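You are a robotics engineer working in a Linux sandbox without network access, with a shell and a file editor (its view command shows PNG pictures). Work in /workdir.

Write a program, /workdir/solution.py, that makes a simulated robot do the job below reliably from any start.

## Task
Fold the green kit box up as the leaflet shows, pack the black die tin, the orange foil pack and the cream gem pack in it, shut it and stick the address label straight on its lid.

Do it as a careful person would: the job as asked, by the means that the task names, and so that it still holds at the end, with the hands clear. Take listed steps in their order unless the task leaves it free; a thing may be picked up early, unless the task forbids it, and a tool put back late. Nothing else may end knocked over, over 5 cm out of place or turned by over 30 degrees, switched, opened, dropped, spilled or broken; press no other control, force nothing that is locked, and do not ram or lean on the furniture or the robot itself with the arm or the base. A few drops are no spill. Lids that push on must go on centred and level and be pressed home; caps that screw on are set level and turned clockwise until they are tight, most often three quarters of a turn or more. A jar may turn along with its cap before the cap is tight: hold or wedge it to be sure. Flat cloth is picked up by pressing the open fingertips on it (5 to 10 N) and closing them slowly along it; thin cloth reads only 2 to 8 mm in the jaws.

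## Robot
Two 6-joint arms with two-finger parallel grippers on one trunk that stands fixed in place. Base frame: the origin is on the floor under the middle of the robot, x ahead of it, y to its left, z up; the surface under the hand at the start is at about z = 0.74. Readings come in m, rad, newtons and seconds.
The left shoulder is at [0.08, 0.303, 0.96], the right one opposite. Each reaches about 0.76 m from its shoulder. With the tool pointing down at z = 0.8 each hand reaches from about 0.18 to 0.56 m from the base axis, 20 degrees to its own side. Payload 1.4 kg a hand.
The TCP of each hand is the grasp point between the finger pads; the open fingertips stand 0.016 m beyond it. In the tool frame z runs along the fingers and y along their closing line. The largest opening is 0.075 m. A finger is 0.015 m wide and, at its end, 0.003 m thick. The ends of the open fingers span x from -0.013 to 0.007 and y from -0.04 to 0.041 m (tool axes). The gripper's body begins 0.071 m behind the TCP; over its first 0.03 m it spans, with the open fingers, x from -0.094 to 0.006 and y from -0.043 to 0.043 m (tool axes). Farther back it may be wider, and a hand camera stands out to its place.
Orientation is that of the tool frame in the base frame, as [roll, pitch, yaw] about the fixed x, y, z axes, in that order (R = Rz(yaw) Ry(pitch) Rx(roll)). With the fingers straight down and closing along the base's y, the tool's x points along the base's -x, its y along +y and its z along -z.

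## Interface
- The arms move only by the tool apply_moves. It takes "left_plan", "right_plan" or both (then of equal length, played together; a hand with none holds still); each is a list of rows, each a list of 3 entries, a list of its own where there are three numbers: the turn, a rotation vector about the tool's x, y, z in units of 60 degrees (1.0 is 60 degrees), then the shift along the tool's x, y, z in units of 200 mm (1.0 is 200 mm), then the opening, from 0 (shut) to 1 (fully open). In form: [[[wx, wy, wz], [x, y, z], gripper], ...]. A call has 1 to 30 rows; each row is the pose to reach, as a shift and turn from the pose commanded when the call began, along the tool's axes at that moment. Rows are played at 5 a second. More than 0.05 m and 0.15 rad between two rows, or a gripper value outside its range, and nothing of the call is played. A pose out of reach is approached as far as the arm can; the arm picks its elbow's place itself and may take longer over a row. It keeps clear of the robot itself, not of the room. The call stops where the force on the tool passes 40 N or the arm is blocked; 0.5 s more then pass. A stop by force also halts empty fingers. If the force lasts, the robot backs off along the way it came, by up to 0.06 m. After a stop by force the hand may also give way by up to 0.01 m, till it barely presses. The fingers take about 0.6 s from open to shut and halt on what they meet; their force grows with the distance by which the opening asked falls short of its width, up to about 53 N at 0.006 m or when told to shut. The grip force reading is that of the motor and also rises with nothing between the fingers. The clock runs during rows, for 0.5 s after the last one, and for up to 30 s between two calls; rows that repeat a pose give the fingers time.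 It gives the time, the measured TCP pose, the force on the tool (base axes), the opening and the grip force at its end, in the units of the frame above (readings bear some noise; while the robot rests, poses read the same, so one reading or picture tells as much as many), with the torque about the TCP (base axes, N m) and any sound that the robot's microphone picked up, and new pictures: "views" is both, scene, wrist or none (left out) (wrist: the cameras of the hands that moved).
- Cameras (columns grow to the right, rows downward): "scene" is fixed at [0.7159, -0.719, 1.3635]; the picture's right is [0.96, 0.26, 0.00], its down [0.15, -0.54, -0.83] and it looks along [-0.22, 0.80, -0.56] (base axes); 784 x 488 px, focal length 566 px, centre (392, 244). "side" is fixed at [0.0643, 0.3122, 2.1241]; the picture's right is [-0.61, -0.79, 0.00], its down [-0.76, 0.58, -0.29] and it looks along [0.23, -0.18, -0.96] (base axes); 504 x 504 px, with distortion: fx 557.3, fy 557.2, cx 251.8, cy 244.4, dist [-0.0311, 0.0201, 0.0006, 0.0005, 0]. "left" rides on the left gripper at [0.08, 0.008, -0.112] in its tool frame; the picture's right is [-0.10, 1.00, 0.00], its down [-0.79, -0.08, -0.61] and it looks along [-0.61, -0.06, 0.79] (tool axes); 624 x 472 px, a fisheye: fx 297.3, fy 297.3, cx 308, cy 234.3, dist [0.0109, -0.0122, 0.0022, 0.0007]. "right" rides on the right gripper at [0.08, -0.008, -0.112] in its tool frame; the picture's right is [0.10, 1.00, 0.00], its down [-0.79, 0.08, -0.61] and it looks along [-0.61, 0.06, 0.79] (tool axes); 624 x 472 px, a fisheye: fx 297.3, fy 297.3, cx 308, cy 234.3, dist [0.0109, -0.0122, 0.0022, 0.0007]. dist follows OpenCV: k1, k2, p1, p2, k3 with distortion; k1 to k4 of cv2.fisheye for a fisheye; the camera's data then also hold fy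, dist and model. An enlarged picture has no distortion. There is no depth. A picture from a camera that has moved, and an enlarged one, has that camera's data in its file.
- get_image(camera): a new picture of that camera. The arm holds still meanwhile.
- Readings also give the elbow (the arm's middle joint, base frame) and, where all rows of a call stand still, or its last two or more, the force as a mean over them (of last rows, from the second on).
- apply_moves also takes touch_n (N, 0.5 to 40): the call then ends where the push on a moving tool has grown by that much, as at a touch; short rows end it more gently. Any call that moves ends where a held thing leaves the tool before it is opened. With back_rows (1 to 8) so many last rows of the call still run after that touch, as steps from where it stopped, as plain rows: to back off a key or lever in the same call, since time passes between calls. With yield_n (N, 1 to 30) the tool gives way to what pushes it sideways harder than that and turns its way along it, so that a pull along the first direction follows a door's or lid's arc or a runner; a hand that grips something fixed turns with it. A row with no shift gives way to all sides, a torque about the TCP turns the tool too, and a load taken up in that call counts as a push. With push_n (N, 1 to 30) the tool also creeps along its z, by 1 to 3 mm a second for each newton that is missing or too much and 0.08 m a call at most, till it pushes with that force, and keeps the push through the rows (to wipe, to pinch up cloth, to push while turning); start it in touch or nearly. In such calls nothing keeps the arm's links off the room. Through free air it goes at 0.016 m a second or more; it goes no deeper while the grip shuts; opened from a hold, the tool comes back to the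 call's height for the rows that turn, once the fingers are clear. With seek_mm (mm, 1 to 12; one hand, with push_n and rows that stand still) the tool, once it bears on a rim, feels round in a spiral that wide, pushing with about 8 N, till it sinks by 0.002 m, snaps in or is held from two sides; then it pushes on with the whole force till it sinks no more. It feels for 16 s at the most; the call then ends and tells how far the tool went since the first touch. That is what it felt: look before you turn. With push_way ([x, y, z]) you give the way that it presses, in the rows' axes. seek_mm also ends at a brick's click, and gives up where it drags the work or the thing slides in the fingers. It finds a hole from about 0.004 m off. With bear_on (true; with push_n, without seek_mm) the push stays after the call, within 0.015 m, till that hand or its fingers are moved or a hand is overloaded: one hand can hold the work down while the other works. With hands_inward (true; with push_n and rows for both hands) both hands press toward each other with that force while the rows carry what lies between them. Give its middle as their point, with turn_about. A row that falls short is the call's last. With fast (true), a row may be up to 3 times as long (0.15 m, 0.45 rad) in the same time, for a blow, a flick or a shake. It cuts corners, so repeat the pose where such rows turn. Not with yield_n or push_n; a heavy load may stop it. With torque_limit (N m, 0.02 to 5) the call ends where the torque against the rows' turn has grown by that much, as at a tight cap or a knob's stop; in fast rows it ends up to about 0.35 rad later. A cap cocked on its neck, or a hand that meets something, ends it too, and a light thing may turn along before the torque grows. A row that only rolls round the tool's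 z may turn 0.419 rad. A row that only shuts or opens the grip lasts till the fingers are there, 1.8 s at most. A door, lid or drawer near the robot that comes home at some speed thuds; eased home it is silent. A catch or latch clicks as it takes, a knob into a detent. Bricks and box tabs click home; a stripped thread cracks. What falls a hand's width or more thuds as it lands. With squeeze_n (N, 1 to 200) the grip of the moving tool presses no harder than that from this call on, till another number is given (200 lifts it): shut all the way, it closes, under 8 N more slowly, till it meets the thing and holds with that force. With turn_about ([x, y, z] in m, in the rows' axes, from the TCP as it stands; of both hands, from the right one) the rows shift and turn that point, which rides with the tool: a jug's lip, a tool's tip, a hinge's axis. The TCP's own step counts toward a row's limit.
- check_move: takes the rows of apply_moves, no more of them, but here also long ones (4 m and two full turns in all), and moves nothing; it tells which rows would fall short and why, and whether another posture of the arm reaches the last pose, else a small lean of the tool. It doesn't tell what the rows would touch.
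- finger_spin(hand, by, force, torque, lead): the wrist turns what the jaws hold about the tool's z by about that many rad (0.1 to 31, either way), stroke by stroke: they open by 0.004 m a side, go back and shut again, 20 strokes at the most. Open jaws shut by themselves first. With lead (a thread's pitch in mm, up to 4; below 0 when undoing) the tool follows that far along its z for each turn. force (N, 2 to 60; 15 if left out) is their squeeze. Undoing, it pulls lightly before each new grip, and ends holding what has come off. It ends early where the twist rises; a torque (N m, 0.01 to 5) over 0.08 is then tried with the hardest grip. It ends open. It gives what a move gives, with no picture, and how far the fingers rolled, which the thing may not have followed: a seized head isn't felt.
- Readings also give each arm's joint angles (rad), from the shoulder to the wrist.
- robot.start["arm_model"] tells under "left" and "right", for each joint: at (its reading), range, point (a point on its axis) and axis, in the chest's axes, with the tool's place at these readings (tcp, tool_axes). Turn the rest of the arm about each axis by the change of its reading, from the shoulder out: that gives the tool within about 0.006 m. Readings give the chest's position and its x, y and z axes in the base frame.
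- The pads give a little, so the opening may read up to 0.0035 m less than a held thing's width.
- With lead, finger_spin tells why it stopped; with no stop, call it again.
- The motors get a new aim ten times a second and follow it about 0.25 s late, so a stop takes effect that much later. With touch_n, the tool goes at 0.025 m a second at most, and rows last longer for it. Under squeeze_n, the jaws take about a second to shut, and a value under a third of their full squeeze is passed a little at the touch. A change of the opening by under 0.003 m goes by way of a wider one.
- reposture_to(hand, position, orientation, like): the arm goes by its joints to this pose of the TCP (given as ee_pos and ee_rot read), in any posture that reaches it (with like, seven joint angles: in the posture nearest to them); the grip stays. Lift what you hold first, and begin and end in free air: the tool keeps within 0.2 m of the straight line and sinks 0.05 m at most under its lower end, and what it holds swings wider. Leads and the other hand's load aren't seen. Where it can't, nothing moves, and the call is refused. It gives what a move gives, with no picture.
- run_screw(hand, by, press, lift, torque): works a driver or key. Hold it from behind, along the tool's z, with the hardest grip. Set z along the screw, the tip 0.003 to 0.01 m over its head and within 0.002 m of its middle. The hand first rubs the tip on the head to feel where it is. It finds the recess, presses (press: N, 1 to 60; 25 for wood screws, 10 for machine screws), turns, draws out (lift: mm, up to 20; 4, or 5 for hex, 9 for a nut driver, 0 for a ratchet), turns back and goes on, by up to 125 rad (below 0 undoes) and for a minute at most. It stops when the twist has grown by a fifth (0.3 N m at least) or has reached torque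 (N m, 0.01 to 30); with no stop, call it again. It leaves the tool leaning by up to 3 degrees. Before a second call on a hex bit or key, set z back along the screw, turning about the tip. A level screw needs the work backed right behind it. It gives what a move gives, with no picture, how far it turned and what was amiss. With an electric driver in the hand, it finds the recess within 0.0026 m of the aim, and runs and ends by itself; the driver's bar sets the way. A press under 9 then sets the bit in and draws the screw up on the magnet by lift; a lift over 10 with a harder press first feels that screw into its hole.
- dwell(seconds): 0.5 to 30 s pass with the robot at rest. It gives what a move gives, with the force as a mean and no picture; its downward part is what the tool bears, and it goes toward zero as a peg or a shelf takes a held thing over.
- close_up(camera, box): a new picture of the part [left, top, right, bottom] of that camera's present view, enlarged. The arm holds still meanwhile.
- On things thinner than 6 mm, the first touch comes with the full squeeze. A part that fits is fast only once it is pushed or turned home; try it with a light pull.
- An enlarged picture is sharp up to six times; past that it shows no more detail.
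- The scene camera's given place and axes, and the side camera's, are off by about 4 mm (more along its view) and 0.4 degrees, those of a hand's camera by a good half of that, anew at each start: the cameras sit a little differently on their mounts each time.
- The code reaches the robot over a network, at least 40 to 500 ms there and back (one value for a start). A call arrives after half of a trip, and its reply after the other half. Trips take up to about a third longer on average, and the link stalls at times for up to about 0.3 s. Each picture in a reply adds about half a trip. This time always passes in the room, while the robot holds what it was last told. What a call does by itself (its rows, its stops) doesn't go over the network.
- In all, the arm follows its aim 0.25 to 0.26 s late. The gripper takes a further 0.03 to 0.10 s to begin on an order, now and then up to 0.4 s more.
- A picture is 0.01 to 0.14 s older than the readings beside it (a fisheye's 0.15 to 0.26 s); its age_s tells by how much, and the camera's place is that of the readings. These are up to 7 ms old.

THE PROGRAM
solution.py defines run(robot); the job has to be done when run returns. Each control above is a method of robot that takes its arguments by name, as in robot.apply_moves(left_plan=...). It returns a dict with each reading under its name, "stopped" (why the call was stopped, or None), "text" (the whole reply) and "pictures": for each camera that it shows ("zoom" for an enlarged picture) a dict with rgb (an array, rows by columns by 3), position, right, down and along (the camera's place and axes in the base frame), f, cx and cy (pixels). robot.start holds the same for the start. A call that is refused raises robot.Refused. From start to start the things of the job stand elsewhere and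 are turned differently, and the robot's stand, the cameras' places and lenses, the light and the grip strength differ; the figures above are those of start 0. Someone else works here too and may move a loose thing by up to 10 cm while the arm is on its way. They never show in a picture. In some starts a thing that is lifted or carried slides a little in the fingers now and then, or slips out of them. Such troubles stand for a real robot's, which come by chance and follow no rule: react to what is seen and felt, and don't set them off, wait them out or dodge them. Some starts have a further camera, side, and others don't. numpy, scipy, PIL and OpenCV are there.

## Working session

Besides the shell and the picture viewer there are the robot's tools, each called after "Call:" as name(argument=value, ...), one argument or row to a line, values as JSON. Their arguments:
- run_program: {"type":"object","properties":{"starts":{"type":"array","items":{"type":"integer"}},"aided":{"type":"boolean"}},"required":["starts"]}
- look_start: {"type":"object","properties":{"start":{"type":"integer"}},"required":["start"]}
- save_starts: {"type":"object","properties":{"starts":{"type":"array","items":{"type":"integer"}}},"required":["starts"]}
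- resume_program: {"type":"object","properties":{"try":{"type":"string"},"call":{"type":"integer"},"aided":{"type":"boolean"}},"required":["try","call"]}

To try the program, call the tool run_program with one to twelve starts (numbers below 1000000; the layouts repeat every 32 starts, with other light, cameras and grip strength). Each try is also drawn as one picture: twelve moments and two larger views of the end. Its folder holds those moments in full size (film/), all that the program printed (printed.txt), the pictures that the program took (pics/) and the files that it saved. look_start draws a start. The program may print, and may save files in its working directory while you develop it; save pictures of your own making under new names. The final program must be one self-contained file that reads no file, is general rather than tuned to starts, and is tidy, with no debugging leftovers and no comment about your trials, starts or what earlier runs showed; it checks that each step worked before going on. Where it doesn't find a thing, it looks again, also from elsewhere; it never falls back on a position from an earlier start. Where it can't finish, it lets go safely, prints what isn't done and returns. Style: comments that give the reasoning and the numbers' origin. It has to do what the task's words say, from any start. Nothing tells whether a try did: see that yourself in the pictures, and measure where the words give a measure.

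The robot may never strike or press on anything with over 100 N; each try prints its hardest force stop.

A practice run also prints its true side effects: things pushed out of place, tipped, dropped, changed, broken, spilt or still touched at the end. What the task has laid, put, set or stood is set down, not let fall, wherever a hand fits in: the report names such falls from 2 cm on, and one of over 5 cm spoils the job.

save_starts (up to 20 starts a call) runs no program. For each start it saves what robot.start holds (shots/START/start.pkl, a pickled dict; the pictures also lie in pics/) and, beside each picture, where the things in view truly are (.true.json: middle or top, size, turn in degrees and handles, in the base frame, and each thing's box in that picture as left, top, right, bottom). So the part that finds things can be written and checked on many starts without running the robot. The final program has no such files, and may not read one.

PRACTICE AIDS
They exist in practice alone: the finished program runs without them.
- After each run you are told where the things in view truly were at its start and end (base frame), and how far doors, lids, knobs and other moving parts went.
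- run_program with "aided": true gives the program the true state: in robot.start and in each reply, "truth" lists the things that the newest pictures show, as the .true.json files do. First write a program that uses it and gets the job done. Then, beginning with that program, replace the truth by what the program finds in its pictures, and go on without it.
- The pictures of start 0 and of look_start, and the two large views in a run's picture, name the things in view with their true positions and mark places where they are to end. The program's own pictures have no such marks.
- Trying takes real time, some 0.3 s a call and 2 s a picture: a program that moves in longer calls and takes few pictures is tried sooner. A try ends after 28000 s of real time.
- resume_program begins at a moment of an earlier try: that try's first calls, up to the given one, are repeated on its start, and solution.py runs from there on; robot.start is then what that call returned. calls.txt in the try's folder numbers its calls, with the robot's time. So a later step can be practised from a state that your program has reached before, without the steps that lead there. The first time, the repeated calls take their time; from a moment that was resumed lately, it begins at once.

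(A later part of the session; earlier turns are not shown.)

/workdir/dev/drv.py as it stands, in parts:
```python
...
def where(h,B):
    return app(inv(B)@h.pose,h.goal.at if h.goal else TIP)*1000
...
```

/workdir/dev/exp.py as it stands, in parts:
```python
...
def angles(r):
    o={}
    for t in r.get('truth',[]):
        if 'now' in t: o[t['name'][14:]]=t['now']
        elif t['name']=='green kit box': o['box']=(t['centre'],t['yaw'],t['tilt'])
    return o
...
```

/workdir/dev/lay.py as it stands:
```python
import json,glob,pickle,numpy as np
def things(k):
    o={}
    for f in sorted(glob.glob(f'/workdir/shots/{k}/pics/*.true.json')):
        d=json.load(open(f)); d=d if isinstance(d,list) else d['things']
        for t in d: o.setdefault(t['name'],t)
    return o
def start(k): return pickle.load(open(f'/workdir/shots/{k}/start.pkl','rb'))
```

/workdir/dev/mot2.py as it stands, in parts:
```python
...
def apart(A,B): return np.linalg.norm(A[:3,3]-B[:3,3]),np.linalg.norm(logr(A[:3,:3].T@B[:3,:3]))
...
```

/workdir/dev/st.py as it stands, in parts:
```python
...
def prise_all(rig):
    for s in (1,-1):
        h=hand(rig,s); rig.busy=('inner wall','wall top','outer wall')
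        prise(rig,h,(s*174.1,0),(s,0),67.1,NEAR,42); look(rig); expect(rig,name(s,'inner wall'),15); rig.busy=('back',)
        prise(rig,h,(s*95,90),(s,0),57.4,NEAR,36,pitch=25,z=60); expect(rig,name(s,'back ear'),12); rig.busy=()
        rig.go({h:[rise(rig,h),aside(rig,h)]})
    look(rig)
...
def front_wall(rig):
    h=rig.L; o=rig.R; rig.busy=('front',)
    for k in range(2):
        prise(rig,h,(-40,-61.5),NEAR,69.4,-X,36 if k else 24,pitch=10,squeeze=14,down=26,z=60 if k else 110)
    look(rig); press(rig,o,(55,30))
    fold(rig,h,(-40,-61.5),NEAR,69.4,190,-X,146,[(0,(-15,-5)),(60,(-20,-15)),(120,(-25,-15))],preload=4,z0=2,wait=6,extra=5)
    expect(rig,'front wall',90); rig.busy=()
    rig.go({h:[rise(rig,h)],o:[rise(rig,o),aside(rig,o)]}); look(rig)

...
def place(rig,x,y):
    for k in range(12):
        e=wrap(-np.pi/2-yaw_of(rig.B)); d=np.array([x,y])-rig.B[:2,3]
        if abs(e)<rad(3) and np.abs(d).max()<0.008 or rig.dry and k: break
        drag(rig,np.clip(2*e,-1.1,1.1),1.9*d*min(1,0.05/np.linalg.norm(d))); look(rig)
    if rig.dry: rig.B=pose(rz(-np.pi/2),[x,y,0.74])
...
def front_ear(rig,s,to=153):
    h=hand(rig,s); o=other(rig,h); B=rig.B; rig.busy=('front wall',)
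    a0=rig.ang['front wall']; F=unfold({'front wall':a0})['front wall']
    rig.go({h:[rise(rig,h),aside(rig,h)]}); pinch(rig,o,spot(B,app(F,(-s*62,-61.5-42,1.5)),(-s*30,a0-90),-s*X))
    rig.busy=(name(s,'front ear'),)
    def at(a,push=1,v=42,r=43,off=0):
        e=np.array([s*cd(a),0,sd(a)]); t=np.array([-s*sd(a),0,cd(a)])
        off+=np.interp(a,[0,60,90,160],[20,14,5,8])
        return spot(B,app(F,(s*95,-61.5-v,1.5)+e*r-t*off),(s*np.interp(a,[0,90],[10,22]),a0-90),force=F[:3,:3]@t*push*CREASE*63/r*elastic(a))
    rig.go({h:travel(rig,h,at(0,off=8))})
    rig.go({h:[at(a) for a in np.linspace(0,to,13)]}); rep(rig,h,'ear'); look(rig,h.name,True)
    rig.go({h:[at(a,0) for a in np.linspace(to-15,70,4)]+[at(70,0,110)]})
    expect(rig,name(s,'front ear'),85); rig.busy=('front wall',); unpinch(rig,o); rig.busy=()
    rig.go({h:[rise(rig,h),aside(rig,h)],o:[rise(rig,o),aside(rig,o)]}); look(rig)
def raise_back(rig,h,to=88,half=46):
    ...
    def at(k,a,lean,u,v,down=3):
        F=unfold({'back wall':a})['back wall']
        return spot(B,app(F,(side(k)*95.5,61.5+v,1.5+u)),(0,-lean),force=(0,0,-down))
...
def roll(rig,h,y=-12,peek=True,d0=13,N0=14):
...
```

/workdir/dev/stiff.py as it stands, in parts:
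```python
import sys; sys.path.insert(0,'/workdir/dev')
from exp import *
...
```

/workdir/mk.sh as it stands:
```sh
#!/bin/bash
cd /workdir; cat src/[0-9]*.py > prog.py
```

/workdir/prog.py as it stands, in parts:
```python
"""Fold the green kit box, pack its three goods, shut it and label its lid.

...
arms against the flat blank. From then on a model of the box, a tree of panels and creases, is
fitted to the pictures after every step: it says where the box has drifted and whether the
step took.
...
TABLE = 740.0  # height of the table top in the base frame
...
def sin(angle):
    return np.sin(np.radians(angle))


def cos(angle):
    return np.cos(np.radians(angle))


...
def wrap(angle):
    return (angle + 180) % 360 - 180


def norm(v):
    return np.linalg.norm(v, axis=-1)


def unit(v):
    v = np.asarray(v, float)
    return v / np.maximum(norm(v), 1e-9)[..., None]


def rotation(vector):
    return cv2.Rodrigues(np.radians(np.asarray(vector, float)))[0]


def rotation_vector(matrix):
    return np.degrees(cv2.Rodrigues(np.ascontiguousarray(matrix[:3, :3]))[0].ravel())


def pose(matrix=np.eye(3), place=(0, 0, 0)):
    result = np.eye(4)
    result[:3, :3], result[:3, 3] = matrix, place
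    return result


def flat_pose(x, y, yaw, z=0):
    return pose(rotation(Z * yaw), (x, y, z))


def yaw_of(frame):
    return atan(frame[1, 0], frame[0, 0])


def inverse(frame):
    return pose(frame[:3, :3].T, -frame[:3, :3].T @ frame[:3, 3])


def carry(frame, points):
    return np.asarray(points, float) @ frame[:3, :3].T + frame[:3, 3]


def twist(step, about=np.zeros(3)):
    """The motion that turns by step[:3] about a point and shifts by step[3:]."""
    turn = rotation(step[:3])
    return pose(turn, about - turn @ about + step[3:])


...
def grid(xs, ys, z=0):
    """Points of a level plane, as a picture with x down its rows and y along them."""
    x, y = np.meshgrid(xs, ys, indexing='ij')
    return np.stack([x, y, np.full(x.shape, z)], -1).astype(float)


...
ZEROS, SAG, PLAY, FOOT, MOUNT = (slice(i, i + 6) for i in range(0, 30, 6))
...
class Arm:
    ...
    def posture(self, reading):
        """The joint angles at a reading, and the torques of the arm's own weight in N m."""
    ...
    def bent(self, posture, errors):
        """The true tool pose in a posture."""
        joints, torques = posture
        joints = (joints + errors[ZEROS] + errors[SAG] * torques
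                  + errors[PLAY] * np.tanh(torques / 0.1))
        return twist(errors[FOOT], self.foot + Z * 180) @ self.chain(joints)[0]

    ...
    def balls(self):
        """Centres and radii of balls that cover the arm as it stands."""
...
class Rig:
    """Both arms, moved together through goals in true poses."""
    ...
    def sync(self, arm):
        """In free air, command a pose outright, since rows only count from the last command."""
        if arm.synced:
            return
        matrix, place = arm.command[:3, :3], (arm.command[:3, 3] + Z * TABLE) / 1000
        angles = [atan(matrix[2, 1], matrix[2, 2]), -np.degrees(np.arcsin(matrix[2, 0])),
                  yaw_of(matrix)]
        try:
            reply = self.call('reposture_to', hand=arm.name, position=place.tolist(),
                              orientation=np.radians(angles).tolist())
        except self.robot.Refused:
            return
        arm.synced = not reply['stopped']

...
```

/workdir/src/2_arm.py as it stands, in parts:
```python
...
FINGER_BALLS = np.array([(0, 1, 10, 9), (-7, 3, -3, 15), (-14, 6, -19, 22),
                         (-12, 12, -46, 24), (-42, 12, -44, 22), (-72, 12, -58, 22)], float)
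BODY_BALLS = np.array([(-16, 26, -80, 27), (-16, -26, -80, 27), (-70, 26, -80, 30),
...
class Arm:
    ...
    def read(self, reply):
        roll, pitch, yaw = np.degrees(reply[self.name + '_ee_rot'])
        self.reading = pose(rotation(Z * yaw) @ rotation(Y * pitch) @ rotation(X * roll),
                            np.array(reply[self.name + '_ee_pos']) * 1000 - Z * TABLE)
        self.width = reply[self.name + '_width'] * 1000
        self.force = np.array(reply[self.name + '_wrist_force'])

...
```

```bash
cd /workdir; cat > src/3_see.py <<'E'
# ---------------------------------------------------------------------------- seeing

def tints(colours):
    """Green over red and green over blue, as logarithms: light and shade cancel in them."""
    red, green, blue = np.moveaxis(np.log(colours + 6), -1, 0)
    return green - red, green - blue


def is_card(colours):
    # The card has both tints over 0.3, the teal board under 0.15, the table one below 0.
    return np.minimum(*tints(colours)) > 0.18


class View:
    """A picture, with its camera's true pose as far as that is known."""

    def __init__(self, picture, rig, arm):
        self.lens, self.arm = picture, arm
        # Opening wipes out the thin bright lines of print and cut edges and leaves steps alone.
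        self.image = cv2.morphologyEx(np.ascontiguousarray(picture['rgb']), cv2.MORPH_OPEN,
                                      np.ones((3, 3), np.uint8)).astype(np.float32)
        axes = rotation(rotation_vector(np.array([picture[k] for k in ('right', 'down', 'along')]).T))
        self.given = pose(axes, np.array(picture['position']) * 1000 - Z * TABLE)
        if arm:
            self.posture = arm.posture(arm.reading)
            self.mount = inverse(arm.reading) @ self.given
            self.camera = self.placed(arm.errors)
        else:
            self.camera = self.given @ rig.scene_error
        self.doubt = np.repeat([0.15, 0.7], 3)  # what is left after the arms are measured
        self.balls = [np.concatenate(part) for part in zip(*(a.balls() for a in rig.arms))]

    def placed(self, errors):
        return self.arm.bent(self.posture, errors) @ self.mount @ twist(errors[MOUNT])

    @property
    def eye(self):
        return self.camera[:3, 3]

    def pixels(self, points):
        x, y, z = np.moveaxis(carry(inverse(self.camera), points), -1, 0)
        if self.lens.get('model') == 'fisheye':
            radius = np.maximum(np.hypot(x, y), 1e-6)
            angle = np.arctan2(radius, z)
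            scale = angle * np.polyval(np.r_[self.lens['dist'][::-1], 1], angle ** 2) / radius
        else:
            scale = 1 / np.maximum(z, 1e-3)
            if self.lens.get('dist') is not None:
                k1, k2, _, _, k3 = self.lens['dist']  # the skew terms come to under a pixel
                scale = scale * np.polyval([k3, k2, k1, 1], np.minimum((x * x + y * y) * scale ** 2, 2))
        return (x * scale * self.lens['f'] + self.lens['cx'],
                y * scale * self.lens.get('fy', self.lens['f']) + self.lens['cy'])

    def colours(self, points):
        """The colours at a two-dimensional array of points."""
        column, row = (part.astype(np.float32) for part in self.pixels(points))
        return cv2.remap(self.image, column, row, cv2.INTER_LINEAR, borderMode=cv2.BORDER_REPLICATE)

    def sees(self, points):
        """Which points lie in the picture with no part of the robot before them."""
        column, row = self.pixels(points)
        height, width = self.image.shape[:2]
        rays, distance = unit(points - self.eye), norm(points - self.eye)
        # A fisheye's corners are black from 62 degrees off its axis.
        free = ((column > 3) & (column < width - 4) & (row > 3) & (row < height - 4)
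                & (rays @ self.camera[:3, 2] > cos(60)))
        for centre, radius in zip(self.balls[0] - self.eye, self.balls[1]):
            if norm(centre) > radius + 25:  # leaves out the camera's own housing
                along = np.clip(rays @ centre, 0, distance)
                free &= centre @ centre - along * (2 * (rays @ centre) - along) > radius ** 2
        return free


class Sheet:
    """A thing made of flat panels joined by creases, where it stands and how it is folded.

    Each panel is given as its parent, a point on its crease, the way from the crease out
    over the panel, and its outline, all as they lie when the sheet is flat. A pack is a sheet
    of one thick panel.
    """

    def __init__(self, panels, thickness, has_colour):
        self.panels, self.thickness, self.has_colour = panels, thickness, has_colour
        self.names = list(panels)
        self.place, self.angles = np.eye(4), dict.fromkeys(self.names[1:], 0.)
        self.outlines = [np.array(panel[3], float) for panel in panels.values()]
        self.corner = np.vstack(self.outlines).min(0) - 2
        size = (np.vstack(self.outlines).max(0) + 3 - self.corner).astype(int)
        self.owner = np.full(size[::-1], -1, np.int32)  # the panel at each mm of the flat sheet
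        self.moves = np.eye(len(panels), dtype=bool)  # which panels ride on which crease
        rim = []
        for i, (outline, (parent, *_)) in enumerate(zip(self.outlines, panels.values())):
            cv2.fillPoly(self.owner, [np.round(outline - self.corner).astype(np.int32)], i)
            if parent:
                self.moves[:, i] |= self.moves[:, self.names.index(parent)]
            way = np.sign(cv2.contourArea(outline.astype(np.float32), True))
            for a, b in zip(outline, np.roll(outline, -1, 0)):
                along, count = unit(b - a), int(norm(b - a) / 5)
                rim += [(i, *(a + (b - a) * (k + 0.5) / count), way * along[1], -way * along[0])
                        for k in range(count)]
        self.rim = np.array(rim)  # a point every 5 mm: its panel, its place and its way outward

    def folded(self, angles):
        """For each panel, the pose that takes its flat points to where these angles put them."""
        frames = {}
        for name, (parent, crease, out, _) in self.panels.items():
            turn = np.array([out[1], -out[0], 0, 0, 0, 0.]) * angles.get(name, 0)
            hinge = np.r_[crease, self.thickness / 2]
            frames[name] = frames.get(parent, np.eye(4)) @ twist(turn, hinge)
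        return frames

    def frames(self):
        return self.place @ np.array(list(self.folded(self.angles).values()))

    def cast(self, frames, eye, points):
        """For the ray through each point: the first panel met, or -1, and how far off that is."""
        rays = unit(points - eye)
        first, nearest = np.full(len(rays), -1), np.full(len(rays), 1e6)
        for i, frame in enumerate(frames):
            start, ways = carry(inverse(frame), eye), rays @ frame[:3, :3]
            far = (self.thickness / 2 - start[2]) / np.where(abs(ways[:, 2]) > 1e-6, ways[:, 2], 1e-6)
            cells = np.clip(start[:2] + ways[:, :2] * far[:, None] - self.corner + 0.5,
                            0, np.array(self.owner.shape[::-1]) - 1).astype(int)
            met = (self.owner[cells[:, 1], cells[:, 0]] == i) & (far > 0) & (far < nearest)
            first[met], nearest[met] = i, far[met]
        return first, nearest

    def edges(self, view, cover=None):
        """The points of the panels' rims that should show as edges in a view.

        Gives each one's panel, its place, the way across it as the camera sees it, the size
        of a pixel there, and whether more of the sheet lies beyond it.
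        """
        frames = self.frames()
        panel = self.rim[:, 0].astype(int)
        axes = frames[panel, :3]
        flat = np.c_[self.rim[:, 1:3], np.full(len(panel), self.thickness / 2), np.ones(len(panel))]
        middle = np.einsum('nij,nj->ni', axes, flat)
        out, up = np.einsum('nij,nj->ni', axes[:, :, :2], self.rim[:, 3:]), axes[:, :, 2]
        distance = norm(middle - view.eye)
        across = unit(np.cross(np.cross(up, out), middle - view.eye))
        across *= np.sign((across * out).sum(1))[:, None]
        # Of a thick rim's two edges the outer one bounds what is seen.
        points = middle + up * (np.sign((across * up).sum(1)) * self.thickness / 2)[:, None]
        pixel = distance / view.lens['f']
        aside = across * 3 * pixel[:, None]
        met, far = self.cast(frames, view.eye, np.vstack([middle - out, middle - aside, points + aside]))
        (_, inside, outside), (before, near, beyond) = met.reshape(3, -1), far.reshape(3, -1)
        # Between two panels an edge shows only if they face different ways or stand apart.
        normals = frames[:, :3, 2]
        shows = ((outside < 0) | ((normals[inside] * normals[outside]).sum(1) < cos(35))
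                 | ((inside != outside) & (beyond - near > 25)))
        shows &= (inside >= 0) & (before > distance - 6) & view.sees(points)
        if cover:
            shows &= cover.cast(cover.frames(), view.eye, points)[1] > distance - 6
        return [part[shows] for part in (panel, points, across, pixel, outside >= 0)]

    def match(self, view, reach, cover=None):
        """Search up to reach pixels across each edge; give the edges with how far off each is."""
        panel, points, across, pixel, inner = self.edges(view, cover)
        if not len(panel):
            return panel, points, across, pixel, np.zeros(0)
        offsets = np.arange(-reach - 3, reach + 4)
        colours = view.colours(points[:, None] + (across * pixel[:, None])[:, None] * offsets[:, None])
        own = self.has_colour(colours)
        slope = norm(colours[:, 2:] - colours[:, :-2])
        before, peak, after = slope[:, 1:-3], slope[:, 2:-2], slope[:, 3:-1]
        contrast = peak / (norm(colours[:, 3:-3]) + 20)
        fits = (own[:, :-6] & (own[:, 6:] == inner[:, None])
                & (peak >= before) & (peak > after) & (contrast > 0.07))
        worth = fits * np.minimum(contrast, 0.5) * np.exp(-(offsets[3:-3] / reach) ** 2)
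        best = (np.arange(len(panel)), worth.argmax(1))
        fraction = (before - after)[best] / np.minimum(2 * (before - 2 * peak + after)[best], -1e-6)
        return panel, points, across, pixel, np.where(fits[best], best[1] - reach + fraction, np.nan)

    def fit(self, views, place_doubt, angle_doubts=None, reaches=(12, 8, 5, 3, 2), cover=None):
        """Move the sheet, its creases and the cameras till its edges lie on the pictures' edges.

        Each may go about as far as its doubt. Gives the share of the edges that were found,
        their number, and the doubts that remain as a covariance.
        """
        creases = list(angle_doubts or {})
        doubts = np.r_[place_doubt, [angle_doubts[c] for c in creases], *(v.doubt for v in views)]
        prior, moved = np.diag(1 / np.maximum(doubts, 1e-3) ** 2), np.zeros(len(doubts))
        for reach in reaches:
            frames, slopes, misses, expected = self.frames(), [], [], 0
            for k, view in enumerate(views):
                found = self.match(view, reach, cover)
                expected += len(found[0])
                panel, points, across, pixel, miss = (part[np.isfinite(found[4])] for part in found)

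                def effect(centre):
                    turn = np.radians(np.cross(points - centre, across))
                    return np.c_[turn, across] / pixel[:, None]

                slope = np.zeros((len(miss), len(doubts)))
                slope[:, :6] = effect(self.place[:3, 3])
                for j, name in enumerate(creases):
                    i, (_, crease, out, _) = self.names.index(name), self.panels[name]
                    turn = effect(carry(frames[i], np.r_[crease, self.thickness / 2]))[:, :3]
                    slope[:, 6 + j] = self.moves[i, panel] * (turn @ frames[i, :3, :2] @ (out[1], -out[0]))
                first = 6 + len(creases) + 6 * k
                slope[:, first:first + 6] = -effect(view.eye)
                slopes.append(slope)
                misses.append(miss)
            slope, miss, step = np.vstack(slopes), np.concatenate(misses), np.zeros(len(doubts))
            for scale in (1, 0.5, 0.3, 0.3):
                # Far-off matches count less and less. A point counts as good to 1.5 pixels,
                # since neighbours err together.
                weight = 1 / (1 + ((miss - slope @ step) / (scale * reach)) ** 2) ** 2 / 1.5 ** 2
                covariance = np.linalg.inv(slope.T * weight @ slope + prior)
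                step = covariance @ (slope.T * weight @ miss - prior @ moved)
            moved += step
            self.place = twist(step[:6], self.place[:3, 3]) @ self.place
            for name, change in zip(creases, step[6:]):
                self.angles[name] += change
            for view, change in zip(views, step[6 + len(creases):].reshape(-1, 6)):
                view.camera = twist(change, view.eye) @ view.camera
        count = int((abs(miss - slope @ step) < 1.5).sum())
        return count / max(expected, 1), count, covariance

    def search(self, views, radius, turns, cell):
        """Put the sheet where its silhouette best covers its colour, within a radius and turns.

        The pictures are laid on the plane that the sheet stands on, where a shift of the sheet
        is nearly a shift of its silhouette. Gives the match, 1 for a perfect one.
        """
        centre, start = self.place[:3, 3].copy(), self.place
        half = int(norm(np.vstack(self.outlines)).max() / cell) + 8
        steps = np.arange(-half - radius // cell, half + radius // cell + 1) * cell
        ground = grid(centre[0] + steps, centre[1] + steps, centre[2])
        maps = [(view.sees(ground) * (2. * self.has_colour(view.colours(ground)) - 1)).astype(np.float32)
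                for view in views]
        best = (-np.inf, start)
        for turn in turns:
            self.place, score = twist(np.r_[Z * turn, 0, 0, 0], centre) @ start, 0
            for view, evidence in zip(views, maps):
                shape = np.zeros((2 * half + 1,) * 2, np.uint8)
                for frame, outline in zip(self.frames(), self.outlines):
                    corners = carry(frame, [(*p, z) for p in outline for z in (0, self.thickness)])
                    height = view.eye[2] - centre[2]
                    stretch = height / np.maximum(view.eye[2] - corners[:, 2:], height / 3)
                    cells = ((view.eye + (corners - view.eye) * stretch - centre) / cell + half)[:, 1::-1]
                    cv2.fillConvexPoly(shape, cv2.convexHull(np.round(cells).astype(np.int32)), 1)
                ring = cv2.dilate(shape, np.ones((9, 9), np.uint8)) - shape
                pattern = shape / (2. * shape.sum()) - ring / (2. * ring.sum())
                score = score + cv2.matchTemplate(evidence, pattern.astype(np.float32), cv2.TM_CCORR)
            _, top, _, (column, row) = cv2.minMaxLoc(score)
            if top > best[0]:
                best = (top, pose(place=(steps[row + half], steps[column + half], 0)) @ self.place)
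        self.place = best[1]
        return best[0] / len(views)


def mirrored(half):
    return half + [(-x, y) for x, y in half[::-1]]


def slab(length, width, thickness, has_colour):
    outline = mirrored([(length / 2, -width / 2), (length / 2, width / 2)])
    return Sheet({'slab': (None, (0, 0), Y, outline)}, thickness, has_colour)


def sided(side, name):
    return ('right ' if side > 0 else 'left ') + name


def kit_box():
    """The blank, measured from enlarged pictures of it. Its card is 3 mm thick."""
    panels = {
        'floor': (None, (0, 0), Y, mirrored([(98.4, -61.5), (98.4, 61.5)])),
        'front wall': ('floor', (0, -61.5), -Y, mirrored(
            [(0.1, -120.4), (7.4, -123.5), (10.5, -130.9), (95, -130.9), (95, -61.5)])),
        'back wall': ('floor', (0, 61.5), Y, mirrored([(95, 61.5), (95, 128.5), (88, 130.5)])),
        'lid': ('back wall', (0, 130.5), Y, mirrored([(86.8, 130.5), (86.8, 250.2)])),
        'flap': ('lid', (0, 250.2), Y, mirrored(
            [(82.1, 250.2), (82.2, 292.1), (78.6, 302.5), (71.4, 308.8), (62.7, 312)]))}
    right = {
        'front ear': ('front wall', 95, [(95, -128.9), (127.9, -126.6), (152.6, -112.9),
                                         (152.5, -69), (149, -65), (95, -65)]),
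        'back ear': ('back wall', 95, [(95, 65), (149, 65), (152.4, 69), (152.3, 112.1),
                                       (127.3, 125.7), (95, 128.5)]),
        'outer wall': ('floor', 98.4, [(98.4, -61.5), (105, -63.2), (167.4, -62.8),
                                       (167.4, 62.6), (105, 62.8), (98.4, 61.5)]),
        'wall top': ('outer wall', 167.4, [(167.4, -59), (174.1, -58.6), (174.1, 58.4), (167.4, 58.8)]),
        'inner wall': ('wall top', 174.1, [
            (174.1, -58.6), (241.2, -55.7), (241.2, -42), (245, -41), (245, -23), (241.2, -22),
            (241.2, 22), (245, 23), (245, 41), (241.2, 42), (241.2, 55.7), (174.1, 58.4)]),
        'wing': ('lid', 86.8, [(86.8, 130.5), (99.7, 135.8), (110.9, 141.4), (123.5, 152),
                               (135.9, 167), (146.8, 183.7), (146.8, 221.8), (86.8, 243)])}
    for side in (1, -1):
        for name, (parent, crease, outline) in right.items():
            panels[sided(side, name)] = (parent if parent in panels else sided(side, parent),
                                         (side * crease, 0), side * X, [(side * x, y) for x, y in outline])
    return Sheet(panels, 3, is_card)


E
./mk.sh; cat > dev/show.py <<'E'
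import cv2, numpy as np
def overlay(view,sheets,reach=3,balls=False,k=1.5,cover=None):
    import prog
    im=cv2.resize(np.ascontiguousarray(view.lens['rgb'][...,::-1]),None,fx=k,fy=k,interpolation=cv2.INTER_CUBIC)
    im=np.clip(im*(115/max(60,np.median(im))),0,255).astype(np.uint8)
    if balls:
        for c,r in zip(*view.balls):
            d=c-view.eye
            if np.linalg.norm(d)<r+25 or d@view.camera[:3,2]<0: continue
            u=prog.unit(np.cross(d,[0.1,0.2,1])); v=prog.unit(np.cross(d,u)); t=np.linspace(0,6.28,30)[:,None]
            x,y=view.pixels(c+r*(np.cos(t)*u+np.sin(t)*v)); cv2.polylines(im,[np.int32(np.c_[x,y]*k)],True,(255,200,0),1)
    for s in sheets:
        panel,P,a,px,m=s.match(view,reach,cover); x,y=view.pixels(P)
        for X,Y,M in zip(x,y,m): cv2.circle(im,(int((X+.5)*k),int((Y+.5)*k)),1,(0,255,255) if abs(M)<1.5 else (255,0,255) if np.isfinite(M) else (0,0,255),-1)
    return im
def sheet(ims,cols,w,path='/tmp/a.png'):
    ims=[cv2.resize(i,(w,int(i.shape[0]*w/i.shape[1])),interpolation=cv2.INTER_AREA) for i in ims]; h=max(i.shape[0] for i in ims)
    ims=[np.pad(i,((0,h-i.shape[0]),(0,0),(0,0))) for i in ims]; ims+=[0*ims[0]]*(-len(ims)%cols)
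    cv2.imwrite(path,np.vstack([np.hstack(ims[i:i+cols]) for i in range(0,len(ims),cols)]))
E
cat > /tmp/t.py <<'E'
import sys; sys.path[:0]=['/workdir','/workdir/dev']
from prog import *
import lay,time,show,types
np.set_printoptions(precision=1,suppress=True)
ims=[]
for k in range(20):
    s=lay.start(k); rig=Rig(types.SimpleNamespace(start=s)); t=lay.things(k)['green kit box']
    V=[View(s['pictures'][c],rig,a) for c,a in (('scene',None),('left',rig.left),('right',rig.right))]
    b=kit_box(); b.place=flat_pose(420,0,0); t0=time.time(); sc=b.search(V,240,range(0,360,6),6); t1=time.time()-t0
    out=[k,round(sc,2),round(t1,1),(b.place[:2,3]-np.array(t['centre'][:2])*1000),round(wrap(yaw_of(b.place)-t['yaw']))]
    B=flat_pose(*np.array(t['centre'][:2])*1000,t['yaw'])
    for v in V:
        b.place=B; b.search([v],60,range(-9,10,3),4); v.camera=B@inverse(b.place)@v.camera; b.place=B
        v.doubt=np.repeat([3,15],3); sh,n,C=b.fit([v],np.zeros(6),reaches=(20,12,8,5,3,2,2)); out+=[(round(sh,2),n)]
        if k in (0,13): ims.append(show.overlay(v,[b],balls=True))
    print(*out)
show.sheet(ims,3,660)
E
python /tmp/t.py
```

```text
0 0.67 0.5 [-5. 23.] 0 (0.98, 328) (0.96, 254) (0.73, 267)
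1 0.58 0.5 [-8.  8.] -2 (0.78, 170) (0.6, 266) (0.82, 211)
2 0.69 0.5 [ 3. -4.] 2 (0.96, 326) (0.97, 268) (0.95, 219)
3 0.66 0.5 [-5.  7.] -1 (0.92, 307) (0.92, 209) (0.95, 235)
4 0.57 0.4 [3. 9.] 1 (1.0, 177) (0.85, 213) (0.97, 247)
5 0.67 0.4 [-3. -4.] 0 (0.95, 254) (0.97, 274) (0.66, 242)
6 0.66 0.4 [-7. -3.] -1 (0.99, 329) (0.96, 275) (0.82, 242)
7 0.41 0.4 [-7.  7.] 1 (0.98, 333) (0.55, 258) (0.0, 0)
8 0.66 0.4 [-4. -2.] 3 (0.96, 294) (0.9, 226) (0.97, 258)
9 0.7 0.4 [-1.  5.] 1 (0.94, 288) (0.97, 283) (0.97, 260)
10 0.63 0.5 [-8.  1.] -1 (0.98, 277) (0.33, 103) (0.97, 272)
11 0.69 0.5 [9. 0.] 2 (0.85, 288) (0.85, 224) (0.87, 243)
12 0.53 0.5 [-10.  -8.] -2 (1.0, 214) (0.61, 212) (0.74, 284)
13 0.64 0.5 [5. 9.] -3 (0.97, 245) (0.89, 243) (0.9, 239)
14 0.51 0.5 [-2. -6.] -1 (0.89, 286) (0.61, 257) (0.92, 236)
15 0.4 0.5 [-13. 103.] -4 (0.99, 205) (0.58, 290) (0.74, 256)
16 0.54 0.5 [-0. 28.] -1 (0.8, 175) (0.9, 201) (0.94, 242)
17 0.67 0.5 [  4. -14.] 1 (0.99, 301) (0.58, 284) (0.96, 235)
18 0.58 0.5 [16. -1.] -3 (0.98, 205) (0.94, 222) (0.76, 243)
19 0.73 0.5 [-1.  5.] 0 (0.98, 325) (0.6, 268) (0.97, 245)
```

View /tmp/a.png

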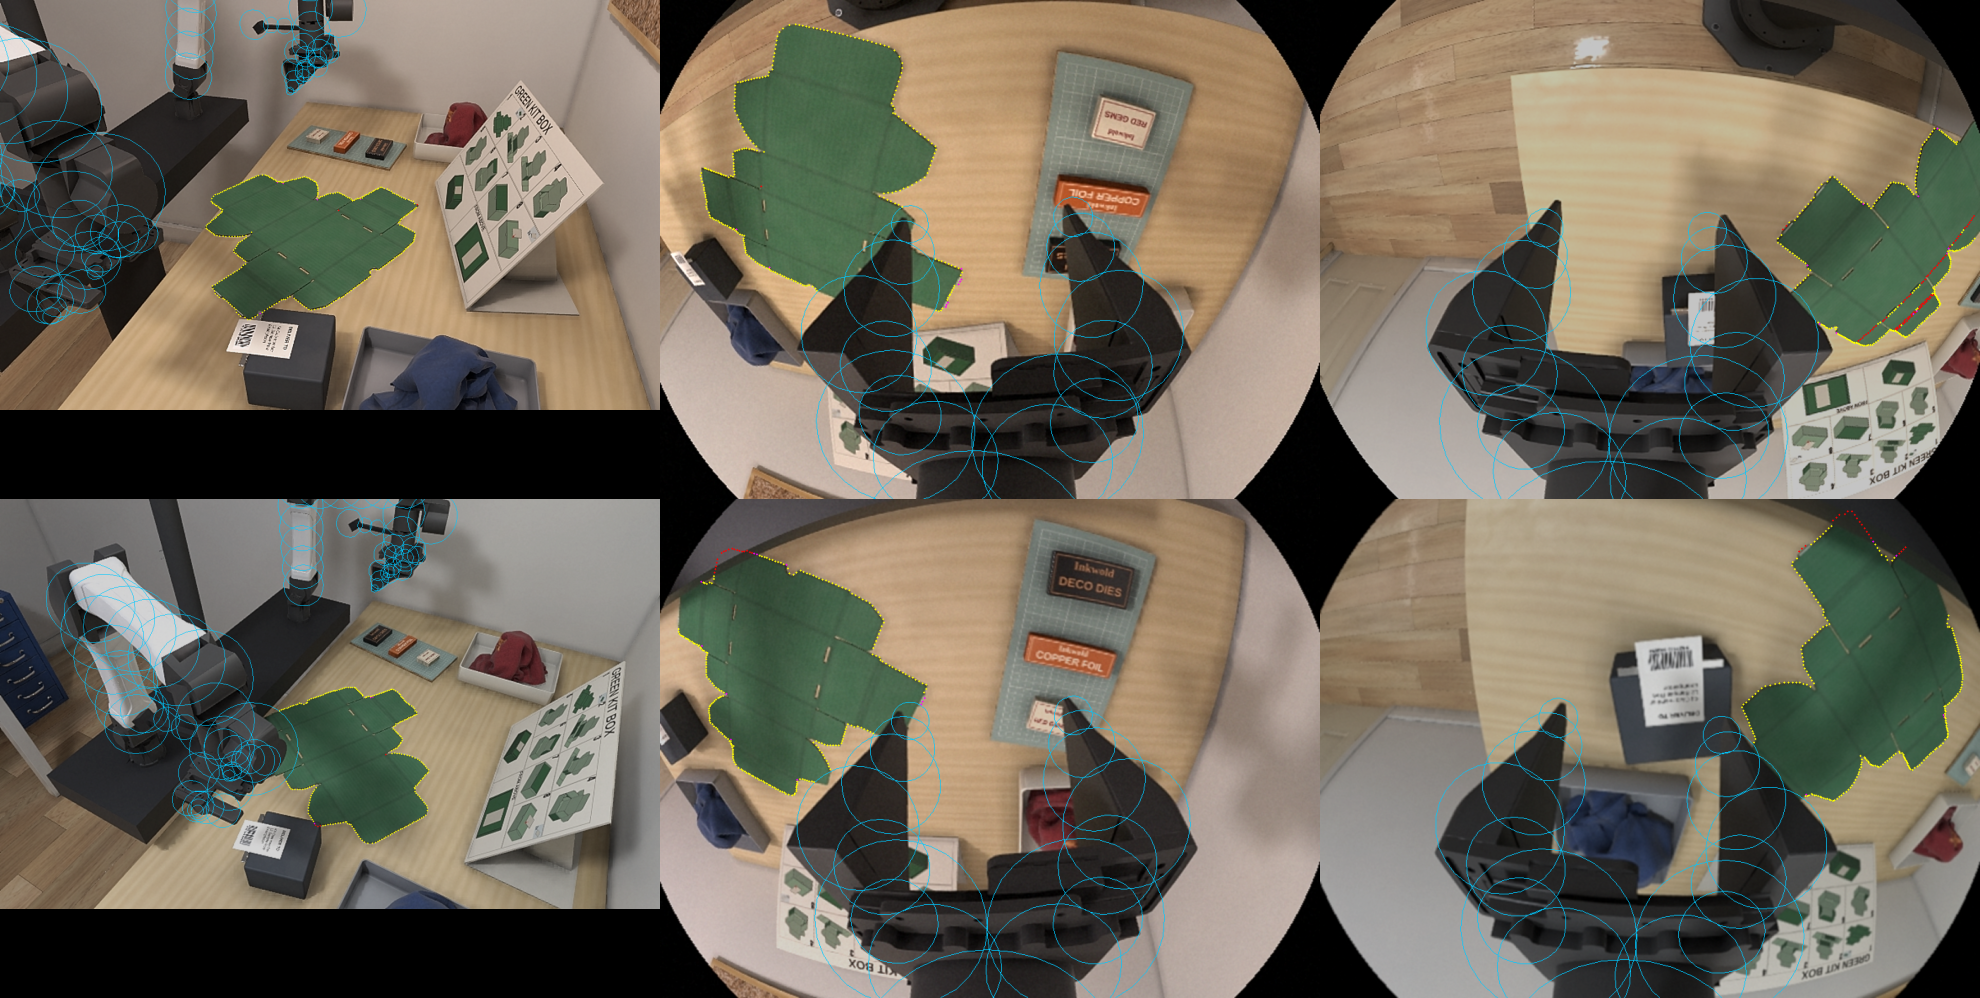

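```bash
cd /workdir; df -h . | tail -1; du -sh runs; grep -h "pinched" runs/0[3-5]*/log.txt | awk '{print $NF}' | sort -n | uniq -c | tr '\n' ';'; grep -h "gripped\|^squeezed" runs/053*/log.txt runs/033*/log.txt
python - <<'E'
import re
p='/workdir/src/3_see.py'; s=open(p).read()
s=s.replace("""        (_, inside, outside), (before, near, beyond) = met.reshape(3, -1), far.reshape(3, -1)""","""        (_, inside, outside), (before, _, beyond) = met.reshape(3, -1), far.reshape(3, -1)""")
s=s.replace("""        shows = ((outside < 0) | ((normals[inside] * normals[outside]).sum(1) < cos(35))
                 | ((inside != outside) & (beyond - near > 25)))
""","""        behind = view.eye + unit(points + aside - view.eye) * beyond[:, None] - middle
        shows = ((outside < 0) | ((normals[inside] * normals[outside]).sum(1) < cos(35))
                 | (abs((behind * up).sum(1)) > 8))
""")
open(p,'w').write(s)
p='/workdir/src/2_arm.py'; s=open(p).read()
s=s.replace("(-12, 12, -46, 24), (-42, 12, -44, 22)","(-9, 15, -46, 25), (-42, 12, -44, 22)")
open(p,'w').write(s)
E
```

```text
/dev/vda        252G  2.2G   79G   3% /
584M	runs
      2 2.1;      7 2.3;      9 2.5;gripped l goal [-353.  111.   19.] err [ 0.6 -1.9 -0.4] rot [-0.2 -0.   0.3] F [ 1. -2.  1.] w 51.7
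gripped l goal [-350.   15.   19.] err [ 1.4 -1.1  1. ] rot [-0.   0.2  0. ] F [-0. -2.  2.] w 32.9
gripped l goal [-345.  -75.   18.] err [-0.2  1.9  3.6] rot [-0.  -0.1 -0.1] F [ 1. -0.  1.] w 58.4
squeezed r goal [202.   0.   1.] err [ 2.2  1.1 -2.2] rot [ 0.3 -0.3 -0.1] F [ 1.  0. 19.] w 69.7
squeezed r goal [124.  90.   1.] err [ 2.1 -5.  -3.3] rot [-1.1 -0.1 -0.3] F [ 0. -2. 22.] w 55.2
squeezed l goal [-202.   -0.    1.] err [-2.2 -0.7 -1.2] rot [-0.1  0.5 -0.3] F [-3.  4. 22.] w 70.6
squeezed l goal [-124.   90.    1.] err [-3.7 -7.3 -2.7] rot [-1.2  0.2  0.3] F [ 0. -3. 24.] w 55.7
squeezed l goal [-40. -97.   1.] err [-1.8 -2.3 -1.6] rot [-0.8  0.2  0.5] F [ 0. -1. 23.] w 70.6
squeezed l goal [-40. -97.   1.] err [-2.4 -2.6 -1.7] rot [-0.8  0.4 -0. ] F [-1. -2. 26.] w 70.6
```

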